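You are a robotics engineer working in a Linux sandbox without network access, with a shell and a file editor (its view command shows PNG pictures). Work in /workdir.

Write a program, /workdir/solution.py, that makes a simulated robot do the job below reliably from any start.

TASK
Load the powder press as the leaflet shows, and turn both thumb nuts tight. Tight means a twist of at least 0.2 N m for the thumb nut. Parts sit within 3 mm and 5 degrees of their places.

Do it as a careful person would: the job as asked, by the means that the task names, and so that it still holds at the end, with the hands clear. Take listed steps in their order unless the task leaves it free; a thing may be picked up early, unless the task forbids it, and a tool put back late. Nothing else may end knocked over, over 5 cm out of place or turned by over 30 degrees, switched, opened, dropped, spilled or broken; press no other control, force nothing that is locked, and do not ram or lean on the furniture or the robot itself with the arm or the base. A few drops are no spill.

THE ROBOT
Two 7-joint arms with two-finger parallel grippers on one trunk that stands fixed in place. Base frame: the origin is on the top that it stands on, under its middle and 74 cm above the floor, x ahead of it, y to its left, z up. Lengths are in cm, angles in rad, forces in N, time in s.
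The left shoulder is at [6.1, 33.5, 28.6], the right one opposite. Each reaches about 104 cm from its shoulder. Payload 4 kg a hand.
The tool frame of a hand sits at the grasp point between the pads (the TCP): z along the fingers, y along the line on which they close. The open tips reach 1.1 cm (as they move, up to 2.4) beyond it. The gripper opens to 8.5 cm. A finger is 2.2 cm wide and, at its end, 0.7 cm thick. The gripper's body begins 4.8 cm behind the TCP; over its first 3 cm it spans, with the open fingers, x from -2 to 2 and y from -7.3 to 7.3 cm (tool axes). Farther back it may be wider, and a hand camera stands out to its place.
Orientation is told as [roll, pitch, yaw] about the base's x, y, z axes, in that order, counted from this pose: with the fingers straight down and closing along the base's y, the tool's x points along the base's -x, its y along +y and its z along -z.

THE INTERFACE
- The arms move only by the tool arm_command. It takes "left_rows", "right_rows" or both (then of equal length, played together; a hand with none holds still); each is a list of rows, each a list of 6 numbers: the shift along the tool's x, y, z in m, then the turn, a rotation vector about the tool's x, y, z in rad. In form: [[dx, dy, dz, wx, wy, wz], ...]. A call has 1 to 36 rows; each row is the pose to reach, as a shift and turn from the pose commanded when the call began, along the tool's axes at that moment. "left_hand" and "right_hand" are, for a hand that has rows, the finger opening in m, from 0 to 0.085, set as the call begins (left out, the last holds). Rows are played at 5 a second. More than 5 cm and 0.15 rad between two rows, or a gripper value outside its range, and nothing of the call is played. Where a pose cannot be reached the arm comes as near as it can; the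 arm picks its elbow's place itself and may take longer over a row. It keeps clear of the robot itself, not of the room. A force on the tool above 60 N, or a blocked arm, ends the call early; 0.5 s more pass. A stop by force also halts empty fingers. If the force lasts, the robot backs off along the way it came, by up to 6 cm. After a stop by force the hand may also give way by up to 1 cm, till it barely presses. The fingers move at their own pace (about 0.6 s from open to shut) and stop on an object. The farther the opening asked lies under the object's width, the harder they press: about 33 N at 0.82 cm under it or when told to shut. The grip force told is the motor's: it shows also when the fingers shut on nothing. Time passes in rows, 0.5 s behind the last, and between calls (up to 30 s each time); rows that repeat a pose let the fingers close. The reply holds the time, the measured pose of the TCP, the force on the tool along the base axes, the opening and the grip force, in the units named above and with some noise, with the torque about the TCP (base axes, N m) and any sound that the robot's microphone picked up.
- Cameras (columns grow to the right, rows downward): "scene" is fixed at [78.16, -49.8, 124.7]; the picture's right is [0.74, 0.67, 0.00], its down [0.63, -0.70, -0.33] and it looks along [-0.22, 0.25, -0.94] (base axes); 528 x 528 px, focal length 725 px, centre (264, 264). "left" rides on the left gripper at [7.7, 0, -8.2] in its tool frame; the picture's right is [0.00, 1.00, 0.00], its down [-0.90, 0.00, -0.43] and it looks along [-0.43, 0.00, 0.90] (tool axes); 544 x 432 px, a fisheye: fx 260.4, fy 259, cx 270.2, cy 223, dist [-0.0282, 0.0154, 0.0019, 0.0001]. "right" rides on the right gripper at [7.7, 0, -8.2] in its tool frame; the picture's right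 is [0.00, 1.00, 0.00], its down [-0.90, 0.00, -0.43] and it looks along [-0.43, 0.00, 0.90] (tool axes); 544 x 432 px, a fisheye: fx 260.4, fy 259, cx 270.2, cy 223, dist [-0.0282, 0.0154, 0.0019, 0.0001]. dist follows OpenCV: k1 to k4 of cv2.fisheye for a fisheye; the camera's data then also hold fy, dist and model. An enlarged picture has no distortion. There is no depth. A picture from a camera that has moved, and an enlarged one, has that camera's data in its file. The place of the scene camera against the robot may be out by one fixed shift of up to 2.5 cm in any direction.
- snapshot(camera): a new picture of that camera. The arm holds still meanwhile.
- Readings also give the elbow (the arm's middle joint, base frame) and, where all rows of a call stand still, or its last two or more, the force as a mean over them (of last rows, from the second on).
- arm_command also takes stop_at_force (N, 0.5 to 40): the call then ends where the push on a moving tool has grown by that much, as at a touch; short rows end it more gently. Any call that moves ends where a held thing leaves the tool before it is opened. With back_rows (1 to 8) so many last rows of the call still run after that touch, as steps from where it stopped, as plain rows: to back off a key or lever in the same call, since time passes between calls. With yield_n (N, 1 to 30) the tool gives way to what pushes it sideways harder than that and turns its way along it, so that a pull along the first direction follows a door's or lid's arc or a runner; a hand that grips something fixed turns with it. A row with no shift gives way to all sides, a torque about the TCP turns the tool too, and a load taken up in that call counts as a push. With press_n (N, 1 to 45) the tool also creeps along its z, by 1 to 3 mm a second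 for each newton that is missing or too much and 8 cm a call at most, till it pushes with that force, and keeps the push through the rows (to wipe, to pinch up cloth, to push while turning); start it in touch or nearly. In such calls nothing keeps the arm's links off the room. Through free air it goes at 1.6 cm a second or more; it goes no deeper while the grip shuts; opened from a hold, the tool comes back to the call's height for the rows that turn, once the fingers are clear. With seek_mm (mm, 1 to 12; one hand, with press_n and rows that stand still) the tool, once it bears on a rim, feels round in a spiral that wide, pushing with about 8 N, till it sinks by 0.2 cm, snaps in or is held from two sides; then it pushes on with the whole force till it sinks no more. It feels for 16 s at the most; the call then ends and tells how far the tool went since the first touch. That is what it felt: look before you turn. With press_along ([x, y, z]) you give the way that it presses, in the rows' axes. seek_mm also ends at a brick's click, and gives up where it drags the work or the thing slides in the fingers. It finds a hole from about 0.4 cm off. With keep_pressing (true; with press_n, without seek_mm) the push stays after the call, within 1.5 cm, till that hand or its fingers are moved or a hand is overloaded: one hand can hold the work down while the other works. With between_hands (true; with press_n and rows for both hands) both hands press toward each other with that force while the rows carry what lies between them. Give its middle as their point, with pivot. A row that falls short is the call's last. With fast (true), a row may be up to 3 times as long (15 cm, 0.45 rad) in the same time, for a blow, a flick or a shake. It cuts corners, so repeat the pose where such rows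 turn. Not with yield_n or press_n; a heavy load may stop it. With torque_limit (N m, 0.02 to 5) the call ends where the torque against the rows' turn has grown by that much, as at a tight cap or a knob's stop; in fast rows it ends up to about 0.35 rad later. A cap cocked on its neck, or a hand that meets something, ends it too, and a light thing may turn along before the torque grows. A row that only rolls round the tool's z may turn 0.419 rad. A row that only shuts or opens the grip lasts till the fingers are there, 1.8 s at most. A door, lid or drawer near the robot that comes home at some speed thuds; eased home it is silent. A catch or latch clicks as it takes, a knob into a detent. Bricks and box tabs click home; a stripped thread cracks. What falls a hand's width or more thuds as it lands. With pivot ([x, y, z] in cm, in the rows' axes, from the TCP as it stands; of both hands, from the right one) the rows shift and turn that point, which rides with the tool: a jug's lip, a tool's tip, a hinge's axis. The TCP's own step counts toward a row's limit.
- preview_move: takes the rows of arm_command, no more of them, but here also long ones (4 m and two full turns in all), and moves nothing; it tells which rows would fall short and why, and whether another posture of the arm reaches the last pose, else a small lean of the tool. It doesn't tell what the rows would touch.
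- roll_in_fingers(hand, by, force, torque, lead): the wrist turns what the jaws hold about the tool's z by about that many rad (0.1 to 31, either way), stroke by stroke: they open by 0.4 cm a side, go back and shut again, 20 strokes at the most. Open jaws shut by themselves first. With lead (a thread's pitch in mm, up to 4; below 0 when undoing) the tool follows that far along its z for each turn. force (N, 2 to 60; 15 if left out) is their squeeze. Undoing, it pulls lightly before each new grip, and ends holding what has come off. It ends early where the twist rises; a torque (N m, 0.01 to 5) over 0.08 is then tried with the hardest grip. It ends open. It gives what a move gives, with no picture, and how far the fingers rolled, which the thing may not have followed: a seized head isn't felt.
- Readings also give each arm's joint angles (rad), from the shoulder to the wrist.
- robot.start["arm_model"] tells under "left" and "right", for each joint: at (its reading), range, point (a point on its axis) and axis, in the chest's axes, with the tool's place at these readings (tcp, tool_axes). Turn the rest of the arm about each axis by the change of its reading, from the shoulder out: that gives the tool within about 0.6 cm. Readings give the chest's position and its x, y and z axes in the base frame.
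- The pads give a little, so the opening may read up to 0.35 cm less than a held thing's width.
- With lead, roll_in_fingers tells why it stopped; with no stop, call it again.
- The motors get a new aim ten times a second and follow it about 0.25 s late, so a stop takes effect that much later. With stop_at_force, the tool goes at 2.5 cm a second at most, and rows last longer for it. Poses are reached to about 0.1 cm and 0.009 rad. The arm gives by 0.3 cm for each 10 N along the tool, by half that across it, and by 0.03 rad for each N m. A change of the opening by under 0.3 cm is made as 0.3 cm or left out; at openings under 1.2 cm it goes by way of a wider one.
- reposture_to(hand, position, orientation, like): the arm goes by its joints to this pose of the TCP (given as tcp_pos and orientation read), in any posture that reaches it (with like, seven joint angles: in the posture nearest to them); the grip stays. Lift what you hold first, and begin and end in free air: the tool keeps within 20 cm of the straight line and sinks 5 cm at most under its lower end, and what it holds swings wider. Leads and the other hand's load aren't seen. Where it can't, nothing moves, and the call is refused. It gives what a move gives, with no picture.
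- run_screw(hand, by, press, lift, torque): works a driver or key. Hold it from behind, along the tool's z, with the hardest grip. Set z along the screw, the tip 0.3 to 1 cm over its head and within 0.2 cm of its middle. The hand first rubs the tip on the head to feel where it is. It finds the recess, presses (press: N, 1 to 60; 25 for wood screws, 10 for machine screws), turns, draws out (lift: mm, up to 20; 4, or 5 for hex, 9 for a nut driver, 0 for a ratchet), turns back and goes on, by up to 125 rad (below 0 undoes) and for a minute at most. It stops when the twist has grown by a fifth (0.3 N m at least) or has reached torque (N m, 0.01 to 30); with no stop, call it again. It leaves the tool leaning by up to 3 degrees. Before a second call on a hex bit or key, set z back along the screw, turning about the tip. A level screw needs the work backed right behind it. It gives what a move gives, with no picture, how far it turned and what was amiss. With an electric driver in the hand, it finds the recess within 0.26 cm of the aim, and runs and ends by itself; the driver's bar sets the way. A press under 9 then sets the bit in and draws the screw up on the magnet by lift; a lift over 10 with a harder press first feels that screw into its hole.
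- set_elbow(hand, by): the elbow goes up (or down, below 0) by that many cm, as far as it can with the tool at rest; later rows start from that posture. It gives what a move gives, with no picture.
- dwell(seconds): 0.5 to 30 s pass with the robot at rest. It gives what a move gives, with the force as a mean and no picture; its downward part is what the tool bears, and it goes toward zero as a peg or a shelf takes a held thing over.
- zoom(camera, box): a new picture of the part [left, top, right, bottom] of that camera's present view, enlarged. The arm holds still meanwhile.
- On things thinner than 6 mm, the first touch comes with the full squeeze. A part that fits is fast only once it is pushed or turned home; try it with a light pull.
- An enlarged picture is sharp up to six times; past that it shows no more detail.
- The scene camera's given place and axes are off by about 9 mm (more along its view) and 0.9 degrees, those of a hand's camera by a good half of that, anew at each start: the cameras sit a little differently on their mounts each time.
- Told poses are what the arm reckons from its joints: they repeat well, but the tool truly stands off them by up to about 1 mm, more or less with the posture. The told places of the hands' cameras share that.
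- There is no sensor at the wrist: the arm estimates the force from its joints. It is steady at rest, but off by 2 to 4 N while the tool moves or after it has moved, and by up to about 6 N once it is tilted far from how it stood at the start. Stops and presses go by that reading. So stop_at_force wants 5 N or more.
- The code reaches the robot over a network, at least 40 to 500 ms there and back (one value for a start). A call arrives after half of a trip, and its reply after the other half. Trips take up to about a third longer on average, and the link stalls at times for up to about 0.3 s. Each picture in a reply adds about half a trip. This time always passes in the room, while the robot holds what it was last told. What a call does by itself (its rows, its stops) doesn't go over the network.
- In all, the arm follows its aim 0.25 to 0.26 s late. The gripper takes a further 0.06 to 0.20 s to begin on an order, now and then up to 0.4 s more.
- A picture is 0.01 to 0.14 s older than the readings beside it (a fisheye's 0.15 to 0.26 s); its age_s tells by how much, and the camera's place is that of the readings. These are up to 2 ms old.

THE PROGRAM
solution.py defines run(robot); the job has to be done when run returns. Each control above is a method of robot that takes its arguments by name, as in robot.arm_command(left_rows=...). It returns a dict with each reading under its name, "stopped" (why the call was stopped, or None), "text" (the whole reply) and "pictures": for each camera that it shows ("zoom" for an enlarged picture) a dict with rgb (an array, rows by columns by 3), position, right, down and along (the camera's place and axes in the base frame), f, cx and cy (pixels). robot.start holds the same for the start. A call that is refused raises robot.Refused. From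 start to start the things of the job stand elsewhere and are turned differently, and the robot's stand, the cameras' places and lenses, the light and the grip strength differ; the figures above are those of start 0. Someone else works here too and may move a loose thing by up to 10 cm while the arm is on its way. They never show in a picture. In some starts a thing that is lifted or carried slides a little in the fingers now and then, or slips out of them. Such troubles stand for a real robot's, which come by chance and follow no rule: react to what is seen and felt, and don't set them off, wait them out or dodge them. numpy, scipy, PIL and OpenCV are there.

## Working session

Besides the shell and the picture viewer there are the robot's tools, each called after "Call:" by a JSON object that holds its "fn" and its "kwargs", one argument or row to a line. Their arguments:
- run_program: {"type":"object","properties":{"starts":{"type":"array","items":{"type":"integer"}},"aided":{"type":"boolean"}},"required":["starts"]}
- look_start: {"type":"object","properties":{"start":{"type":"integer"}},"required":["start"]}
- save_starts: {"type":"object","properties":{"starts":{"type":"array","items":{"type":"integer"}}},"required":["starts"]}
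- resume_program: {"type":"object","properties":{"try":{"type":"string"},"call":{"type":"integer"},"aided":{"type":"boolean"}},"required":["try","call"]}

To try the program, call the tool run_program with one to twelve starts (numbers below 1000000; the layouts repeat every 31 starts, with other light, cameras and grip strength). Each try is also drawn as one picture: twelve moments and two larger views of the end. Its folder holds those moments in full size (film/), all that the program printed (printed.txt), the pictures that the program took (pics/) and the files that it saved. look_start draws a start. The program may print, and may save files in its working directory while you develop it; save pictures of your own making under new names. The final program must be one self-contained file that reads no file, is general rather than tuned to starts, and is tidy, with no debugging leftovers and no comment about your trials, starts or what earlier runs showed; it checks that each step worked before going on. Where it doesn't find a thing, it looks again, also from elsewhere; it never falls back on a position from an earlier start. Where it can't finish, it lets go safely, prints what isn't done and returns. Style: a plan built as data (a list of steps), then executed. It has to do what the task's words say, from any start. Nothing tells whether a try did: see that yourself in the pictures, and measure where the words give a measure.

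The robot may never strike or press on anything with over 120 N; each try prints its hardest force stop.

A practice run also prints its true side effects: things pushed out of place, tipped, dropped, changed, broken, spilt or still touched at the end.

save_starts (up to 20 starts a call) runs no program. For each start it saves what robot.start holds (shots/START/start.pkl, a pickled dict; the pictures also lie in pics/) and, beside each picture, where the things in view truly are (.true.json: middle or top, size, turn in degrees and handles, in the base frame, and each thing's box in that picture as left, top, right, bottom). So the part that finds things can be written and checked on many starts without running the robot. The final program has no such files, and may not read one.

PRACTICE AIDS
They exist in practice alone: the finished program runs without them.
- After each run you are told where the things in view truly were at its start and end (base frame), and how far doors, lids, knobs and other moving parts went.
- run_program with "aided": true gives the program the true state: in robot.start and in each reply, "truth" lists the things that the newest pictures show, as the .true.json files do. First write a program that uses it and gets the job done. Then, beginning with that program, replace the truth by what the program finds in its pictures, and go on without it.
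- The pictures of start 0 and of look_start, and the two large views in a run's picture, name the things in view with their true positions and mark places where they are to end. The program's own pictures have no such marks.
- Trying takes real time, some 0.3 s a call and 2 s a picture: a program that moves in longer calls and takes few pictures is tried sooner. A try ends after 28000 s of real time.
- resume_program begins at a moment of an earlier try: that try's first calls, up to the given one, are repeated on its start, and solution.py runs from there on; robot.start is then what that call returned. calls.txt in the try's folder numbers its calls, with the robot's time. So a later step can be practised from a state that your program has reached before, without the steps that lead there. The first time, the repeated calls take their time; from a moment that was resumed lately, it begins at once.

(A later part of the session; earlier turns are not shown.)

View /workdir/pics/all0.png

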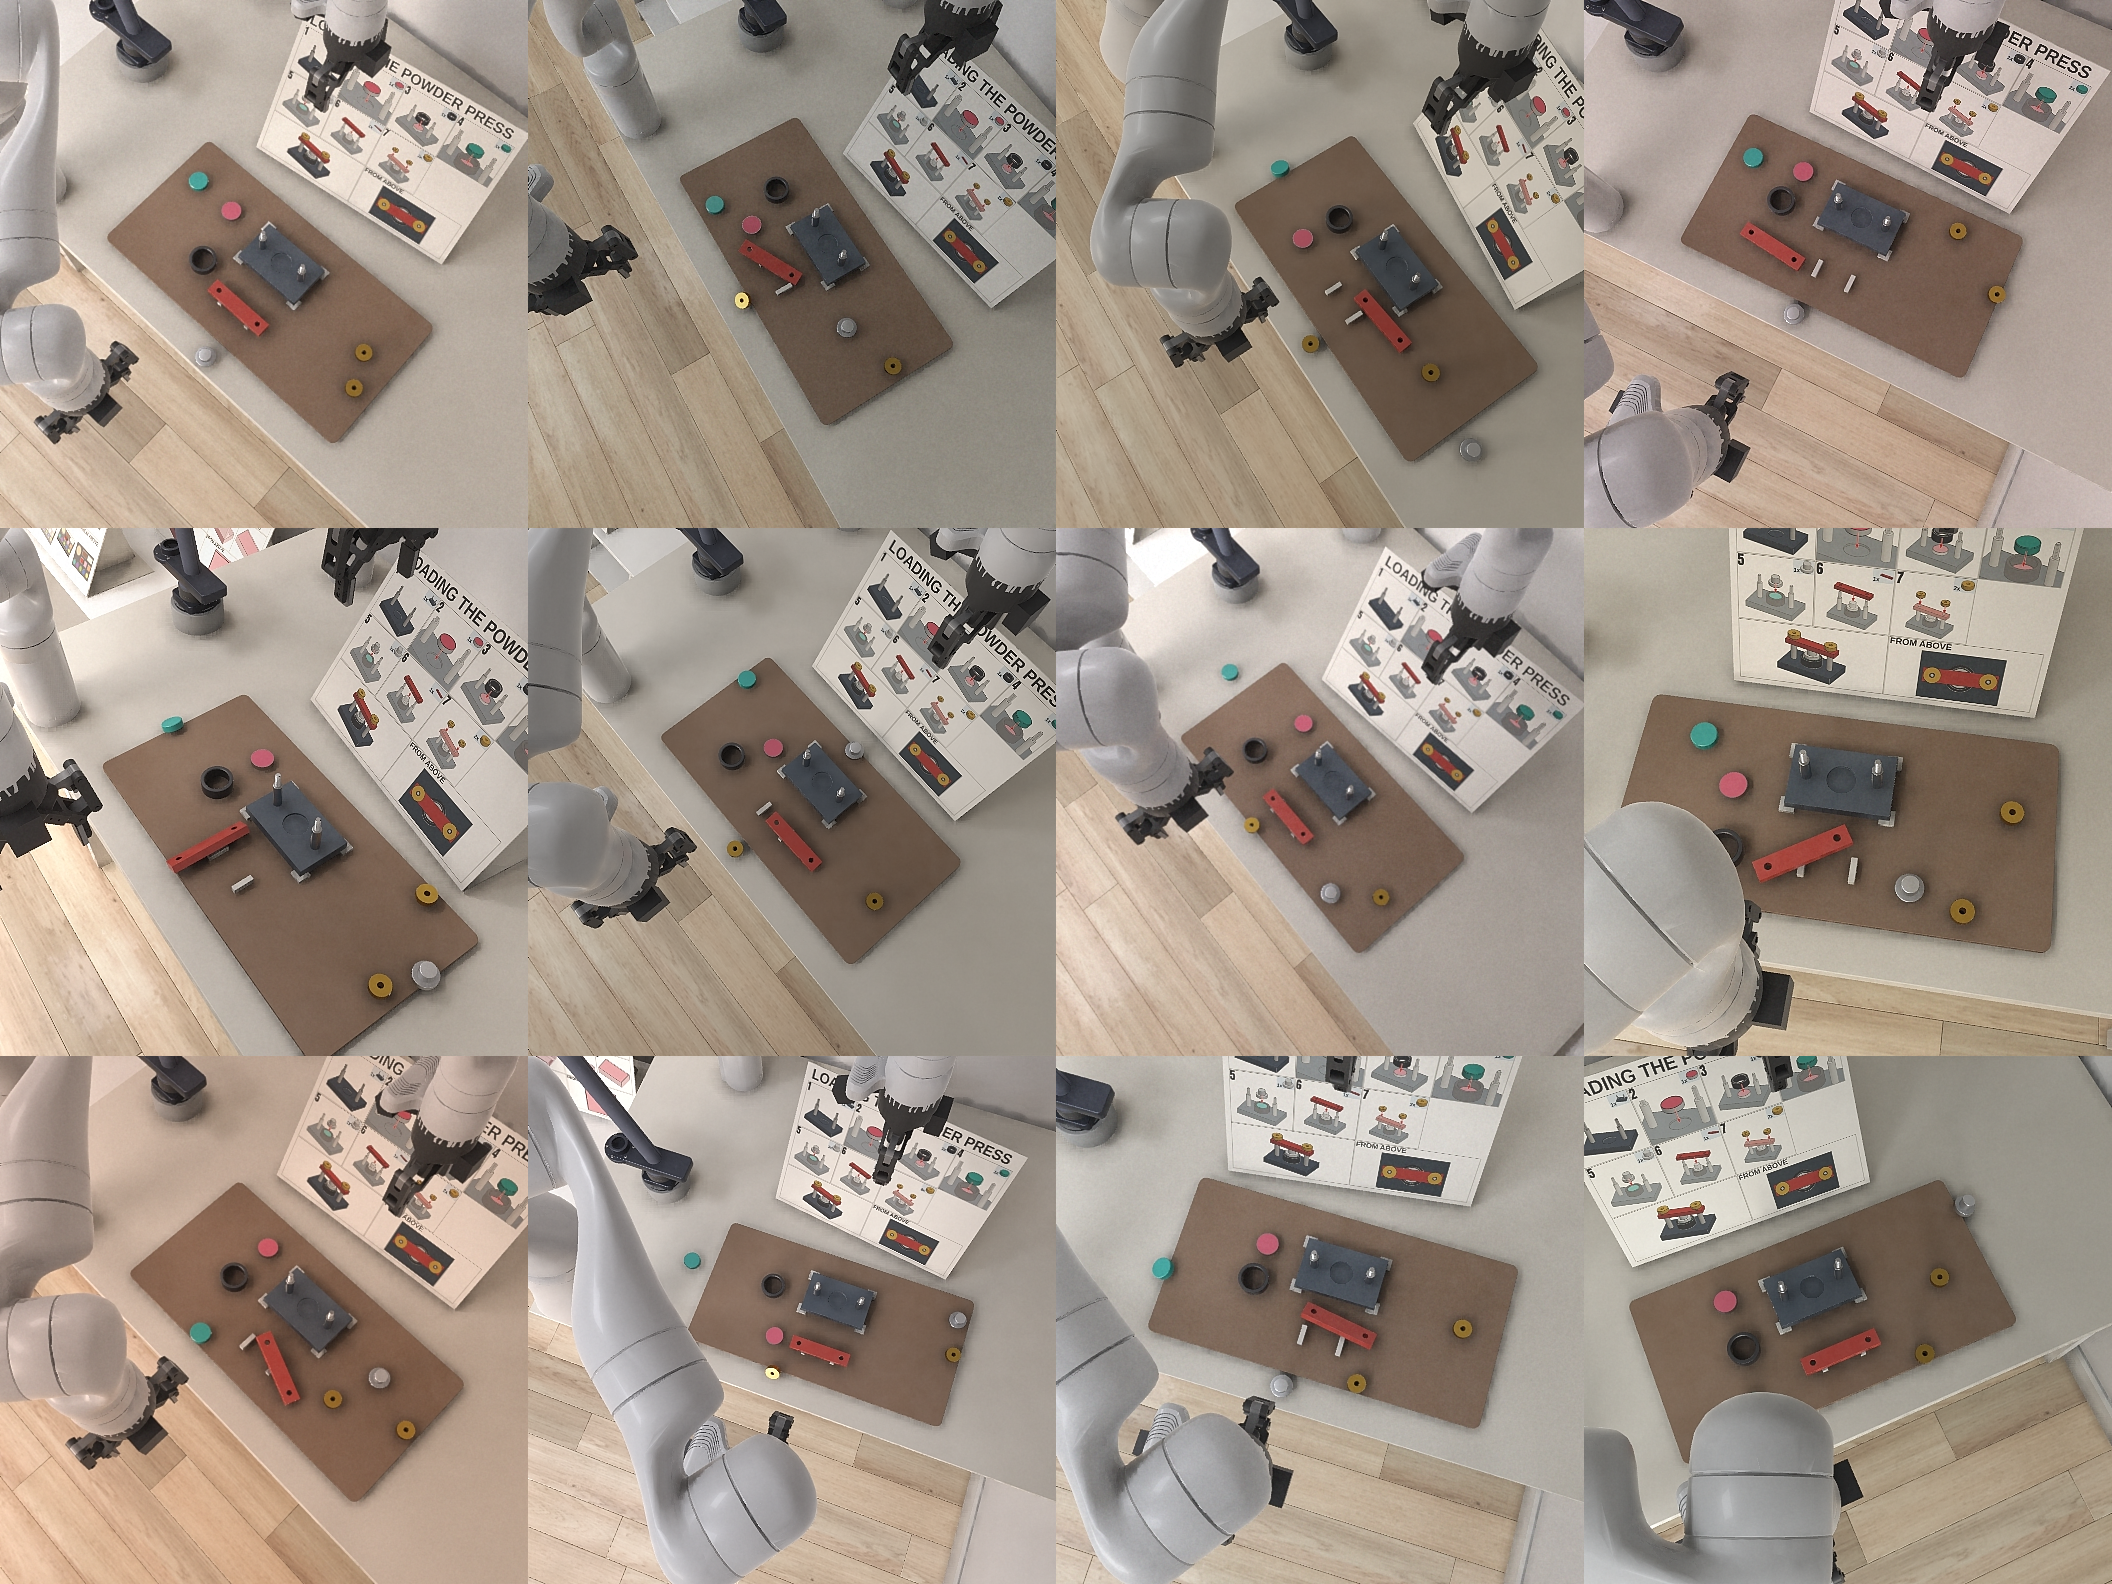

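View /workdir/pics/all1.png

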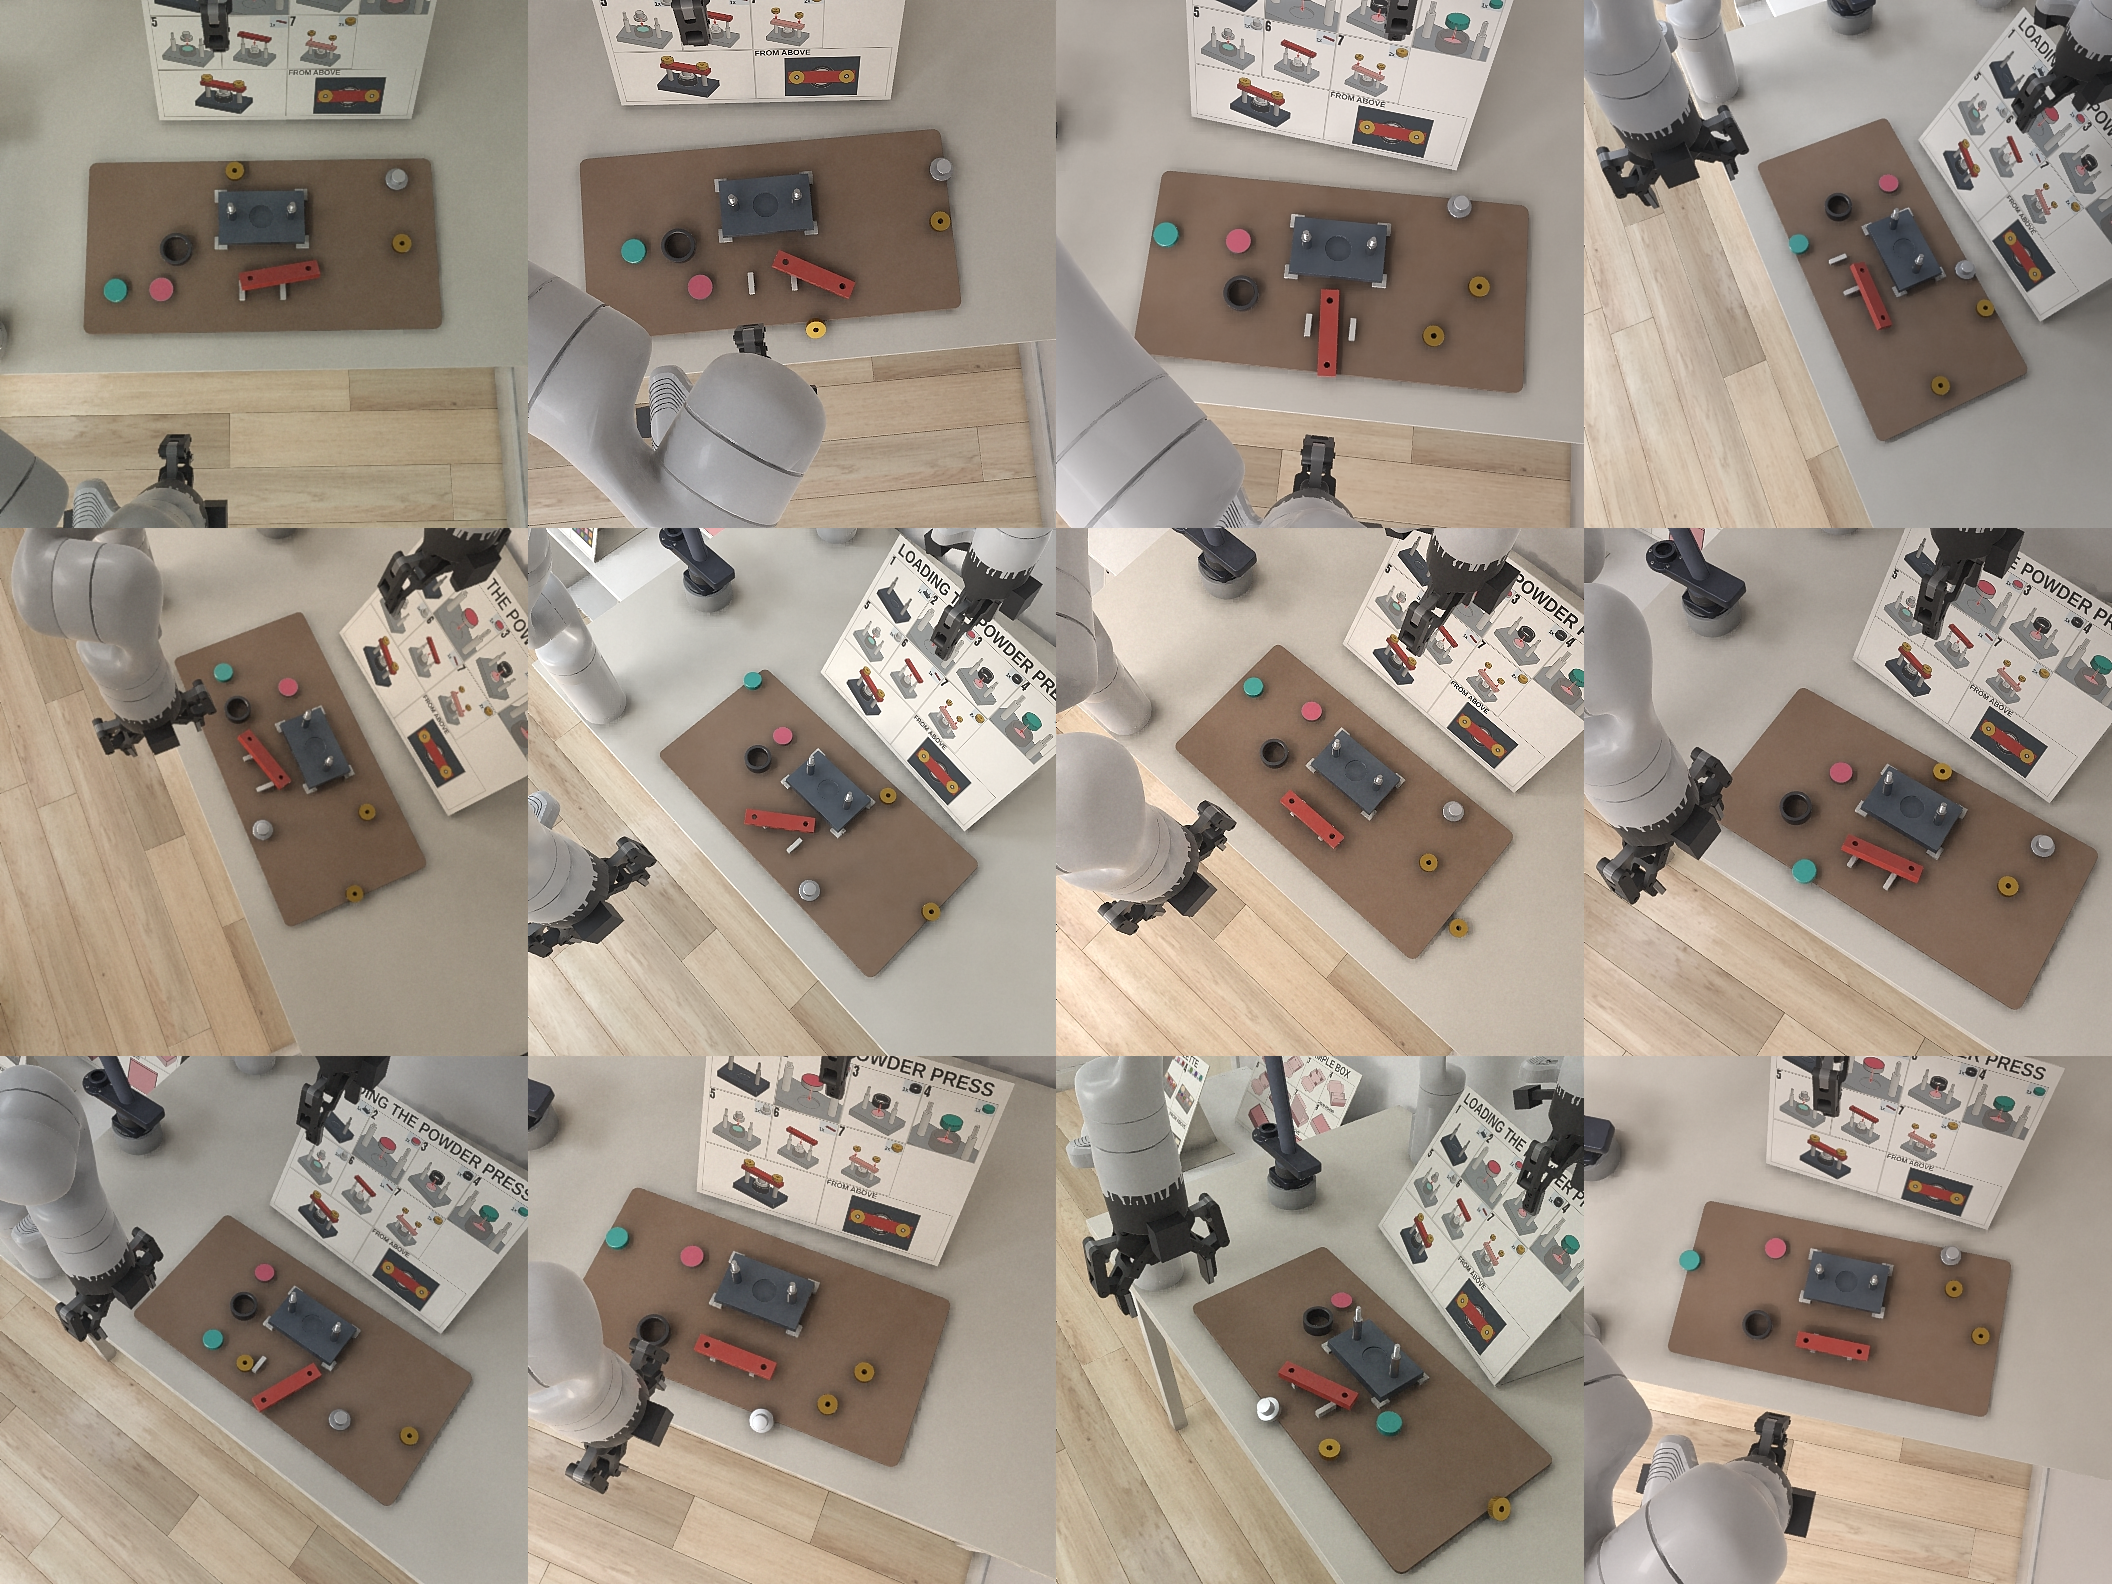

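```bash
cd /workdir; python3 - <<'E'
import json
for s in range(31):
    T={}
    for c in ['scene','left','right']:
        for t in json.load(open(f'shots/{s}/pics/000_{c}.true.json'))['things']:
            T[(t['name'],tuple(t['centre']))]=t
    print(s,[(t['name'],t['tilt'],t['foot_top_z']) for k,t in sorted(T.items()) if t['tilt']!=0], set(k for t in T.values() for k in t)-{'name','centre','size','yaw','tilt','foot_top_z','box'})
E
```

```text
0 [] set()
1 [('press bridge', 9, [0.8, 3.9]), ('thumb nut', 32, [-0.6, 2.8])] set()
2 [('pressing tile', 16, [-0.2, 2.3])] set()
3 [] set()
4 [('press bridge', 36, [0.8, 3.3]), ('pressing tile', 27, [-0.4, 3.0])] set()
5 [('press bridge', 7, [0.8, 3.6])] set()
6 [] set()
7 [] set()
8 [('press bridge', 9, [0.8, 3.9])] set()
9 [('thumb nut', 49, [-0.8, 3.4])] set()
10 [('press bridge', 25, [0.8, 3.0]), ('pressing tile', 22, [-0.2, 2.6])] set()
11 [('plunger', 18, [-0.2, 3.5])] set()
12 [('press bridge', 22, [0.8, 3.7])] set()
13 [('press bridge', 7, [0.8, 3.4]), ('thumb nut', 34, [-0.7, 2.9])] set()
14 [] set()
15 [('press bridge', 30, [0.8, 3.1])] set()
16 [('press bridge', 19, [0.8, 3.9])] set()
17 [('press bridge', 9, [0.8, 3.7])] set()
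18 [] set()
19 [('press bridge', 25, [0.8, 3.9])] set()
20 [] set()
21 [('plunger', 21, [-0.1, 3.6])] set()
22 [('plunger', 26, [-0.3, 4.0]), ('thumb nut', 47, [-0.8, 3.3])] set()
23 [] set()
24 [('press bridge', 9, [0.8, 3.8]), ('pressing tile', 19, [-0.3, 2.5])] set()
25 [('press bridge', 31, [0.8, 3.2])] set()
26 [('press bridge', 27, [0.8, 3.1])] set()
27 [] set()
28 [] set()
29 [('press bridge', 24, [0.8, 2.9]), ('pressing tile', 19, [-0.3, 2.5])] set()
30 [('plunger', 20, [-0.3, 3.7])] set()
```

```bash
cd /workdir; cat > base.py <<'E'
import numpy as np, cv2, pickle
from scipy.spatial.transform import Rotation as Rot
from PIL import Image
R0 = np.diag([-1.0, 1.0, -1.0])
def rpy2R(o): return Rot.from_euler('xyz', o).as_matrix() @ R0
def R2rpy(R): return Rot.from_matrix(R @ R0.T).as_euler('xyz')
def down(yaw, pitch=0, roll=0): return Rot.from_euler('z',yaw).as_matrix()@rpy2R([roll,pitch,0])
class Arm:
    def __init__(s, robot, side):
        s.r=robot; s.side=side; s.last=robot.start
        s.p=np.array(robot.start[side+'_tcp_pos'],float); s.R=rpy2R(robot.start[side+'_orientation'])
    def rows(s,p,R,step=4.0,turn=0.13,n=None):
        d=s.R.T@(np.array(p)-s.p); w=Rot.from_matrix(s.R.T@R).as_rotvec()
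        if n is None: n=max(1,int(np.ceil(max(np.linalg.norm(d)/step,np.linalg.norm(w)/turn))))
        return [list(np.r_[d*k/n/100,w*k/n]) for k in range(1,n+1)]
    def go(s,p,R=None,hand=None,hold=1,step=4.0,**kw):
        if R is None: R=s.R
        rows=s.rows(p,R,step); rows+= [rows[-1]]*hold
        a={s.side+'_rows':rows}
        if hand is not None: a[s.side+'_hand']=hand/100
        o=s.r.arm_command(**a,**kw); s.last=o
        if o['stopped']:
            s.p=np.array(o[s.side+'_tcp_pos'],float); s.R=rpy2R(o[s.side+'_orientation'])
        else: s.p=np.array(p,float); s.R=R
        return o
def truth(o,name):
    return [t for t in o['truth'] if name in t['name']]
E
cat > e1.py <<'E'
def run(robot):
    print(robot.start.keys()); print(robot.start['truth'])
    L=Arm(robot,'left'); A=Arm(robot,'right')
    o=L.go([35,35,42]); print(o['text']); print(o.keys(), o['pictures'].keys())
    o=robot.snapshot(camera='scene'); print(o['text'])
    o=robot.zoom(camera='scene',box=[256,0,528,272]); print(o['text']); print({k:(v if k!='rgb' else v.shape) for k,v in o['pictures']['zoom'].items()})
    # look at leaflet with right camera
    o=A.go([50,-15,28],down(np.pi/2,-0.45)); print(o['text'])
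    o=robot.snapshot(camera='right')
    o=robot.zoom(camera='right',box=[100,50,440,350]); print({k:(v if k!='rgb' else v.shape) for k,v in o['pictures']['zoom'].items()})
    for b in ([110,70,270,220],[270,70,430,220],[110,170,270,320],[270,170,430,320]):
        robot.zoom(camera='right',box=b)
    A.go([50,-20,22],down(0))
    for p in ([50.5,-14.2,14],[50.5,-25.7,12],[52,-35.7,8],[39.5,-23.3,8],[36.5,-12.6,8],[27.7,-12.3,8],[27.7,-12.3,18],[72,-17,18],[72,-17,8]):
        A.go(p,down(0))
        o=robot.snapshot(camera='right')
        o=robot.zoom(camera='right',box=[180,130,360,310])
E
cat base.py e1.py > solution.py
```

```text
(no output)
```

Call:
{"fn": "run_program", "kwargs": {
  "starts": [0],
  "aided": true
}}

```text
start 0: the program ran to its end; ended at 28 s after 38 calls; force stops 0; side effects: none; picture: runs/003_start0/film.png
truly, at the start (base frame, cm): blush powder pan middle [36.5, -12.6, 1.3], turned -87.0 degrees; guide ring middle [39.5, -23.3, 1.8], turned 8.0 degrees; pressing tile middle [27.7, -12.3, 1.4], turned -18.0 degrees; plunger middle [52.0, -35.7, 1.2], turned -30.0 degrees; press bridge middle [50.5, -25.7, 2.4], turned 0.0 degrees; thumb nut middle [74.8, -22.7, 1.6], turned 73.0 degrees; thumb nut middle [72.1, -16.8, 1.6], turned 118.0 degrees; press leaflet middle [50.0, 13.1, 13.3], turned 7.0 degrees; press bed middle [50.5, -14.2, 5.1], turned 0.0 degrees; brown work board middle [50.5, -18.2, 0.9], turned 0.0 degrees
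truly, at the end (base frame, cm): blush powder pan middle [36.5, -12.6, 1.3], turned -87.0 degrees; guide ring middle [39.5, -23.3, 1.8], turned 8.0 degrees; pressing tile middle [27.7, -12.3, 1.4], turned -18.0 degrees; plunger middle [52.0, -35.7, 1.2], turned -30.0 degrees; press bridge middle [50.5, -25.7, 2.4], turned 0.0 degrees; thumb nut middle [74.8, -22.7, 1.6], turned 73.0 degrees; thumb nut middle [72.1, -16.8, 1.6], turned 118.0 degrees; press bed middle [50.5, -14.2, 5.1], turned 0.0 degrees; brown work board middle [50.5, -18.2, 0.9], turned 0.0 degrees; press leaflet middle [50.0, 13.1, 13.3], turned 7.0 degrees
.513, 0.738, 1.333, -0.34, 1.421, -2.44]
right_elbow: [26.99, -33.18, 65.0]
left joints allow a turn about the tool's z of: [0.873, -6.109]
the left upper arm leant on something, up to 42 N
chest position: [0.0, -0.01, 28.58]
chest axes: [[1.0, 0.0, 0.0], [0.0, 1.0, 0.0], [0.0, 0.0, 1.0]]
hardest press of base, trunk or arm so far: 33 N
stops so far: 1
stopped in row 10 (left hand): the arm was blocked (upper arm on something outside); the commanded pose is now the measured one
dict_keys(['stopped', 'text', 'clock', 'left_tcp_pos', 'left_orientation', 'left_contact_force', 'left_ft_torque', 'left_grip_width', 'left_finger_force', 'left_joint angles', 'left_elbow', 'right_tcp_pos', 'right_orientation', 'right_contact_force', 'right_ft_torque', 'right_grip_width', 'right_finger_force', 'right_joint angles', 'right_elbow', "left joints allow a turn about the tool's z of", 'the left upper arm leant on something, up to 42 N', 'chest position', 'chest axes', 'hardest press of base, trunk or arm so far', 'stops so far', 'stopped in row 10 (left hand)', 'truth', 'pictures']) dict_keys([])
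taken
1.94 times; it has an f, cx and cy of its own
{'position': array([ 78.16, -49.8 , 124.7 ]), 'right': array([0.7408, 0.6717, 0.    ]), 'down': array([ 0.6334, -0.6986, -0.3329]), 'along': array([-0.2236,  0.2466, -0.943 ]), 'f': 1408.0, 'cx': 15.5, 'cy': 512.5, 'age_s': 0.031, 'rgb': (528, 528, 3)}
clock: 7.9
left_tcp_pos: [35.69, 33.28, 41.45]
left_orientation: [0.014, 0.012, 0.008]
left_contact_force: [0.9, -0.1, 0.3]
left_ft_torque: [-0.14, 0.11, 0.09]
left_grip_width: 8.5
left_finger_force: 0.0
left_joint angles: [-1.504, 0.131, -1.653, 1.52, 0.141, 1.646, 2.993]
left_elbow: [5.09, 37.89, 70.4]
right_tcp_pos: [50.03, -14.97, 28.12]
right_orientation: [0.003, -0.455, 1.571]
right_contact_force: [1.2, -1.6, -1.2]
right_ft_torque: [0.13, -0.13, 0.12]
right_grip_width: 8.5
right_finger_force: 0.1
right_joint angles: [0.244, 0.37, 0.209, 1.595, -0.567, 1.222, -1.412]
right_elbow: [21.02, -29.81, 67.78]
right joints allow a turn about the tool's z of: [1.745, -5.934]
chest position: [0.0, -0.01, 28.58]
chest axes: [[1.0, 0.0, 0.0], [0.0, 1.0, 0.0], [0.0, 0.0, 1.0]]
hardest press of base, trunk or arm so far: 33 N
stops so far: 1
{'position': array([ 49.89, -25.49,  32.01]), 'right': array([-1.e+00, -4.e-04,  2.e-03]), 'down': array([0.0013, 0.6211, 0.7837]), 'along': array([-0.0016,  0.7837, -0.6211]), 'f': 281.4, 'cx': 272.3, 'cy': 319.4, 'age_s': 0.22, 'rgb': (544, 544, 3)}
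```

```bash
cd /workdir; ls runs/003_start0 runs/003_start0/pics runs/003_start0/film; cat runs/003_start0/calls.txt | cut -c1-200 | head -50; head -c 2500 runs/003_start0/printed.txt
```

```text
runs/003_start0:
calls.txt
film
film.png
pics
printed.txt
solution.py

runs/003_start0/film:
00_0s.png
01_0s.png
02_4s.png
03_4s.png
04_12s.png
05_12s.png
06_18s.png
07_18s.png
08_27s.png
09_27s.png
10_28s.png
11_28s.png

runs/003_start0/pics:
000_left.json
000_left.png
000_right.json
000_right.png
000_scene.json
000_scene.png
002_scene.json
002_scene.png
003_zoom.json
003_zoom.png
005_right.json
005_right.png
006_zoom.json
006_zoom.png
007_zoom.json
007_zoom.png
008_zoom.json
008_zoom.png
009_zoom.json
009_zoom.png
010_zoom.json
010_zoom.png
014_right.json
014_right.png
015_zoom.json
015_zoom.png
017_right.json
017_right.png
018_zoom.json
018_zoom.png
020_right.json
020_right.png
021_zoom.json
021_zoom.png
024_right.json
024_right.png
025_zoom.json
025_zoom.png
027_right.json
027_right.png
028_zoom.json
028_zoom.png
030_right.json
030_right.png
031_zoom.json
031_zoom.png
033_right.json
033_right.png
034_zoom.json
034_zoom.png
037_right.json
037_right.png
038_zoom.json
038_zoom.png
040_right.json
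040_right.png
041_zoom.json
041_zoom.png
1 4.4 s arm_command
2 4.5 s snapshot
3 4.6 s zoom
4 7.9 s arm_command
5 8.0 s snapshot
6 8.1 s zoom
7 8.2 s zoom
8 8.3 s zoom
9 8.3 s zoom
10 8.4 s zoom
11 11.8 s arm_command
12 13.2 s arm_command
13 13.2 s snapshot
14 13.3 s zoom
15 14.7 s arm_command
16 14.7 s snapshot
17 14.8 s zoom
18 16.2 s arm_command
19 16.3 s snapshot
20 16.4 s zoom
21 18.1 s arm_command
22 18.2 s snapshot
23 18.2 s zoom
24 19.6 s arm_command
25 19.7 s snapshot
26 19.8 s zoom
27 21.2 s arm_command
28 21.2 s snapshot
29 21.3 s zoom
30 22.7 s arm_command
31 22.7 s snapshot
32 22.8 s zoom
33 26.7 s arm_command
34 26.7 s snapshot
35 26.8 s zoom
36 28.2 s arm_command
37 28.2 s snapshot
38 28.3 s zoom
dict_keys(['stopped', 'text', 'clock', 'left_tcp_pos', 'left_orientation', 'left_contact_force', 'left_ft_torque', 'left_grip_width', 'left_finger_force', 'left_joint angles', 'left_elbow', 'right_tcp_pos', 'right_orientation', 'right_contact_force', 'right_ft_torque', 'right_grip_width', 'right_finger_force', 'right_joint angles', 'right_elbow', 'chest position', 'chest axes', 'truth', 'pictures', 'arm_model'])
[{'name': 'blush powder pan', 'centre': [36.5, -12.6, 1.3], 'size': [3.7, 3.7, 1.0], 'yaw': -87.0, 'tilt': 0, 'foot_top_z': [0.8, 1.8]}, {'name': 'guide ring', 'centre': [39.5, -23.3, 1.8], 'size': [5.0, 5.0, 2.0], 'yaw': 8.0, 'tilt': 0, 'foot_top_z': [0.8, 2.8]}, {'name': 'pressing tile', 'centre': [27.7, -12.3, 1.4], 'size': [3.6, 3.6, 1.2], 'yaw': -18.0, 'tilt': 0, 'foot_top_z': [0.8, 2.0]}, {'name': 'plunger', 'centre': [52.0, -35.7, 1.2], 'size': [3.6, 3.6, 2.4], 'yaw': -30.0, 'tilt': 0, 'foot_top_z': [0.0, 2.4]}, {'name': 'press bridge', 'centre': [50.5, -25.7, 2.4], 'size': [12.4, 2.6, 1.2], 'yaw': 0.0, 'tilt': 0, 'foot_top_z': [1.8, 3.0]}, {'name':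 'thumb nut', 'centre': [74.8, -22.7, 1.6], 'size': [3.0, 3.0, 1.5], 'yaw': 73.0, 'tilt': 0, 'foot_top_z': [0.8, 2.3]}, {'name': 'thumb nut', 'centre': [72.1, -16.8, 1.6], 'size': [3.0, 3.0, 1.5], 'yaw': 118.0, 'tilt': 0, 'foot_top_z': [0.8, 2.3]}, {'name': 'press leaflet', 'centre': [50.0, 13.1, 13.3], 'size': [42.0, 19.3, 26.5], 'yaw': 7.0, 'tilt': 0, 'foot_top_z': [0.0, 26.5]}, {'name': 'press bed', 'centre': [50.5, -14.2, 5.1], 'size': [13.6, 8.4, 8.6], 'yaw': 0.0, 'tilt': 0, 'foot_top_z': [0.8, 9.4]}, {'name': 'brown work board', 'centre': [50.5, -18.2, 0.9], 'size': [56.0, 28.0, 1.8], 'yaw': 0.0, 'tilt': 0, 'foot_top_z': [0.0, 1.8]}]
clock: 4.4
left_tcp_pos: [35.7, 33.32, 41.47]
left_orientation: [0.012, 0.012, 0.009]
left_contact_force: [0.6, -0.5, -0.1]
left_ft_torque: [-0.07, 0.06, 0.09]
left_grip_width: 8.5
left_finger_force: 0.1
left_joint angles: [-1.506, 0.131, -1.653, 1.518, 0.141, 1.646, 2.993]
left_elbow: [5.12, 38.01, 70.38]
right_tcp_pos: [51.23, -52.81, 29.18]
right_orientation: [-0.002, -0.002, 0.0]
right_contact_force: [1.1, -0.7, -0.3]
right_ft_torque: [0.05, 0.15, 0.04]
right_grip_width: 8.5
right_finger_force: 0.1
right_joint angles: [0.023, 0.513, 0.738, 1.333, -0.34, 1.421, -2.44]
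right_elbow: [26.99, -33.18, 65.0]
left joints allow a turn about the tool's z of: [0.873, -6.109]
the left upper arm leant on something, up to 42 N
chest position: [0.0, -0.01, 28.58]
chest axe
```

View /workdir/runs/003_start0/film.png

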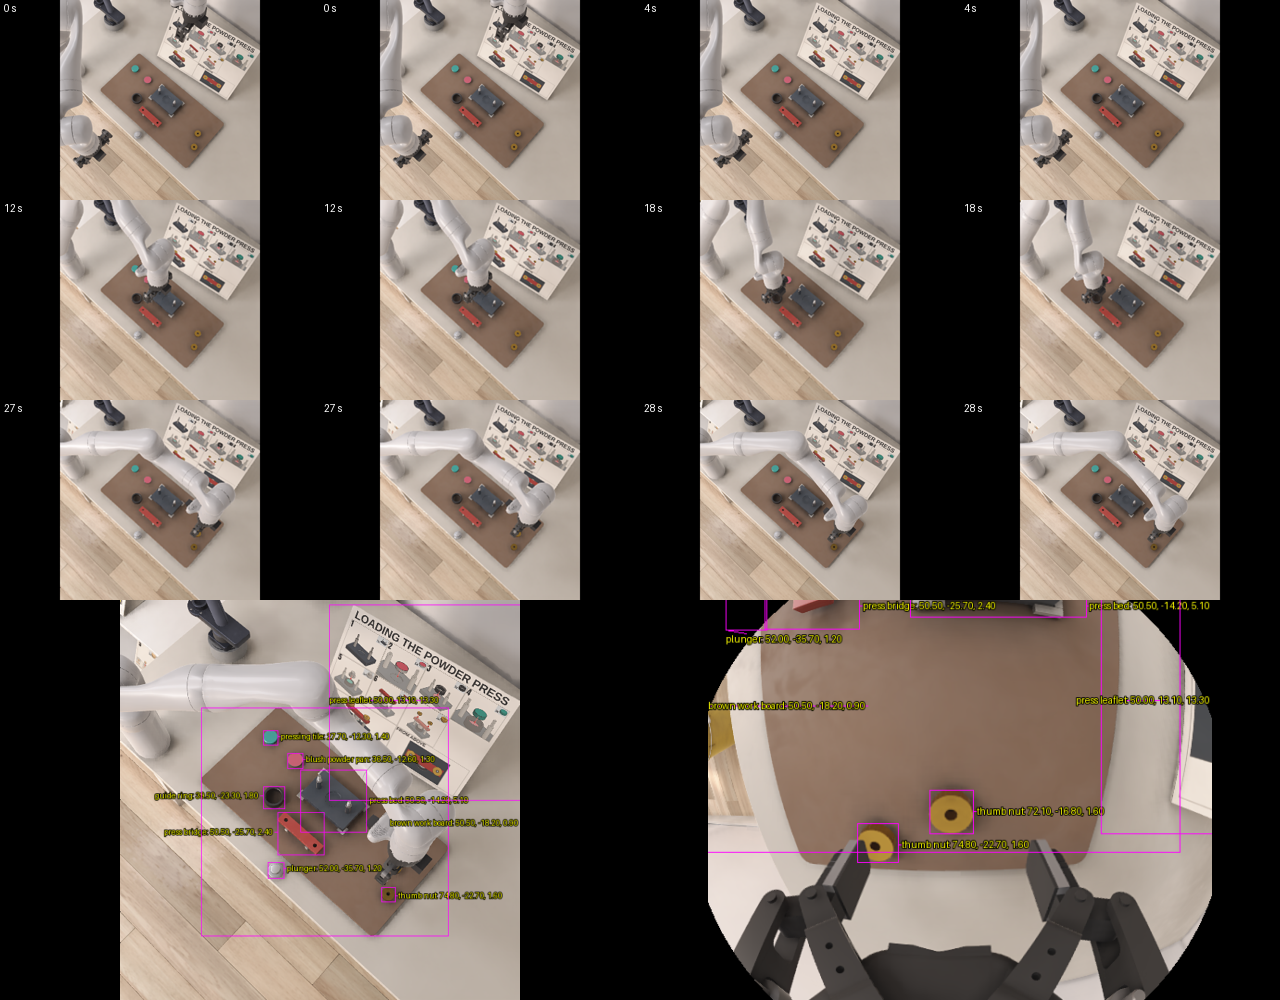

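```bash
cd /workdir; cat > mont.py <<'E'
import sys
from PIL import Image, ImageDraw
def mont(files,out,cols=3,size=None):
    ims=[Image.open(f).convert('RGB') for f in files]
    w=max(i.width for i in ims); h=max(i.height for i in ims)
    if size: 
        k=size/w; ims=[i.resize((int(i.width*k),int(i.height*k)),Image.LANCZOS) for i in ims]; w=size; h=int(h*k)
    W=Image.new('RGB',(w*min(cols,len(ims)),h*((len(ims)+cols-1)//cols)))
    for k,i in enumerate(ims):
        ImageDraw.Draw(i).text((3,3),'/'.join(files[k].split('/')[-3:]).replace('/pics',''),fill=(255,255,0))
        W.paste(i,(w*(k%cols),h*(k//cols)))
    W.save(out)
if __name__=='__main__':
    mont(sys.argv[4:],sys.argv[1],int(sys.argv[2]),int(sys.argv[3]))
E
P=runs/003_start0/pics; python3 mont.py pics/m1.png 3 0 $P/003_zoom.png $P/007_zoom.png $P/008_zoom.png $P/006_zoom.png $P/009_zoom.png $P/010_zoom.png
python3 mont.py pics/m2.png 3 0 $P/014_right.png $P/015_zoom.png $P/017_right.png $P/018_zoom.png $P/021_zoom.png $P/025_zoom.png $P/028_zoom.png $P/031_zoom.png $P/041_zoom.png
```

```text
(no output)
```

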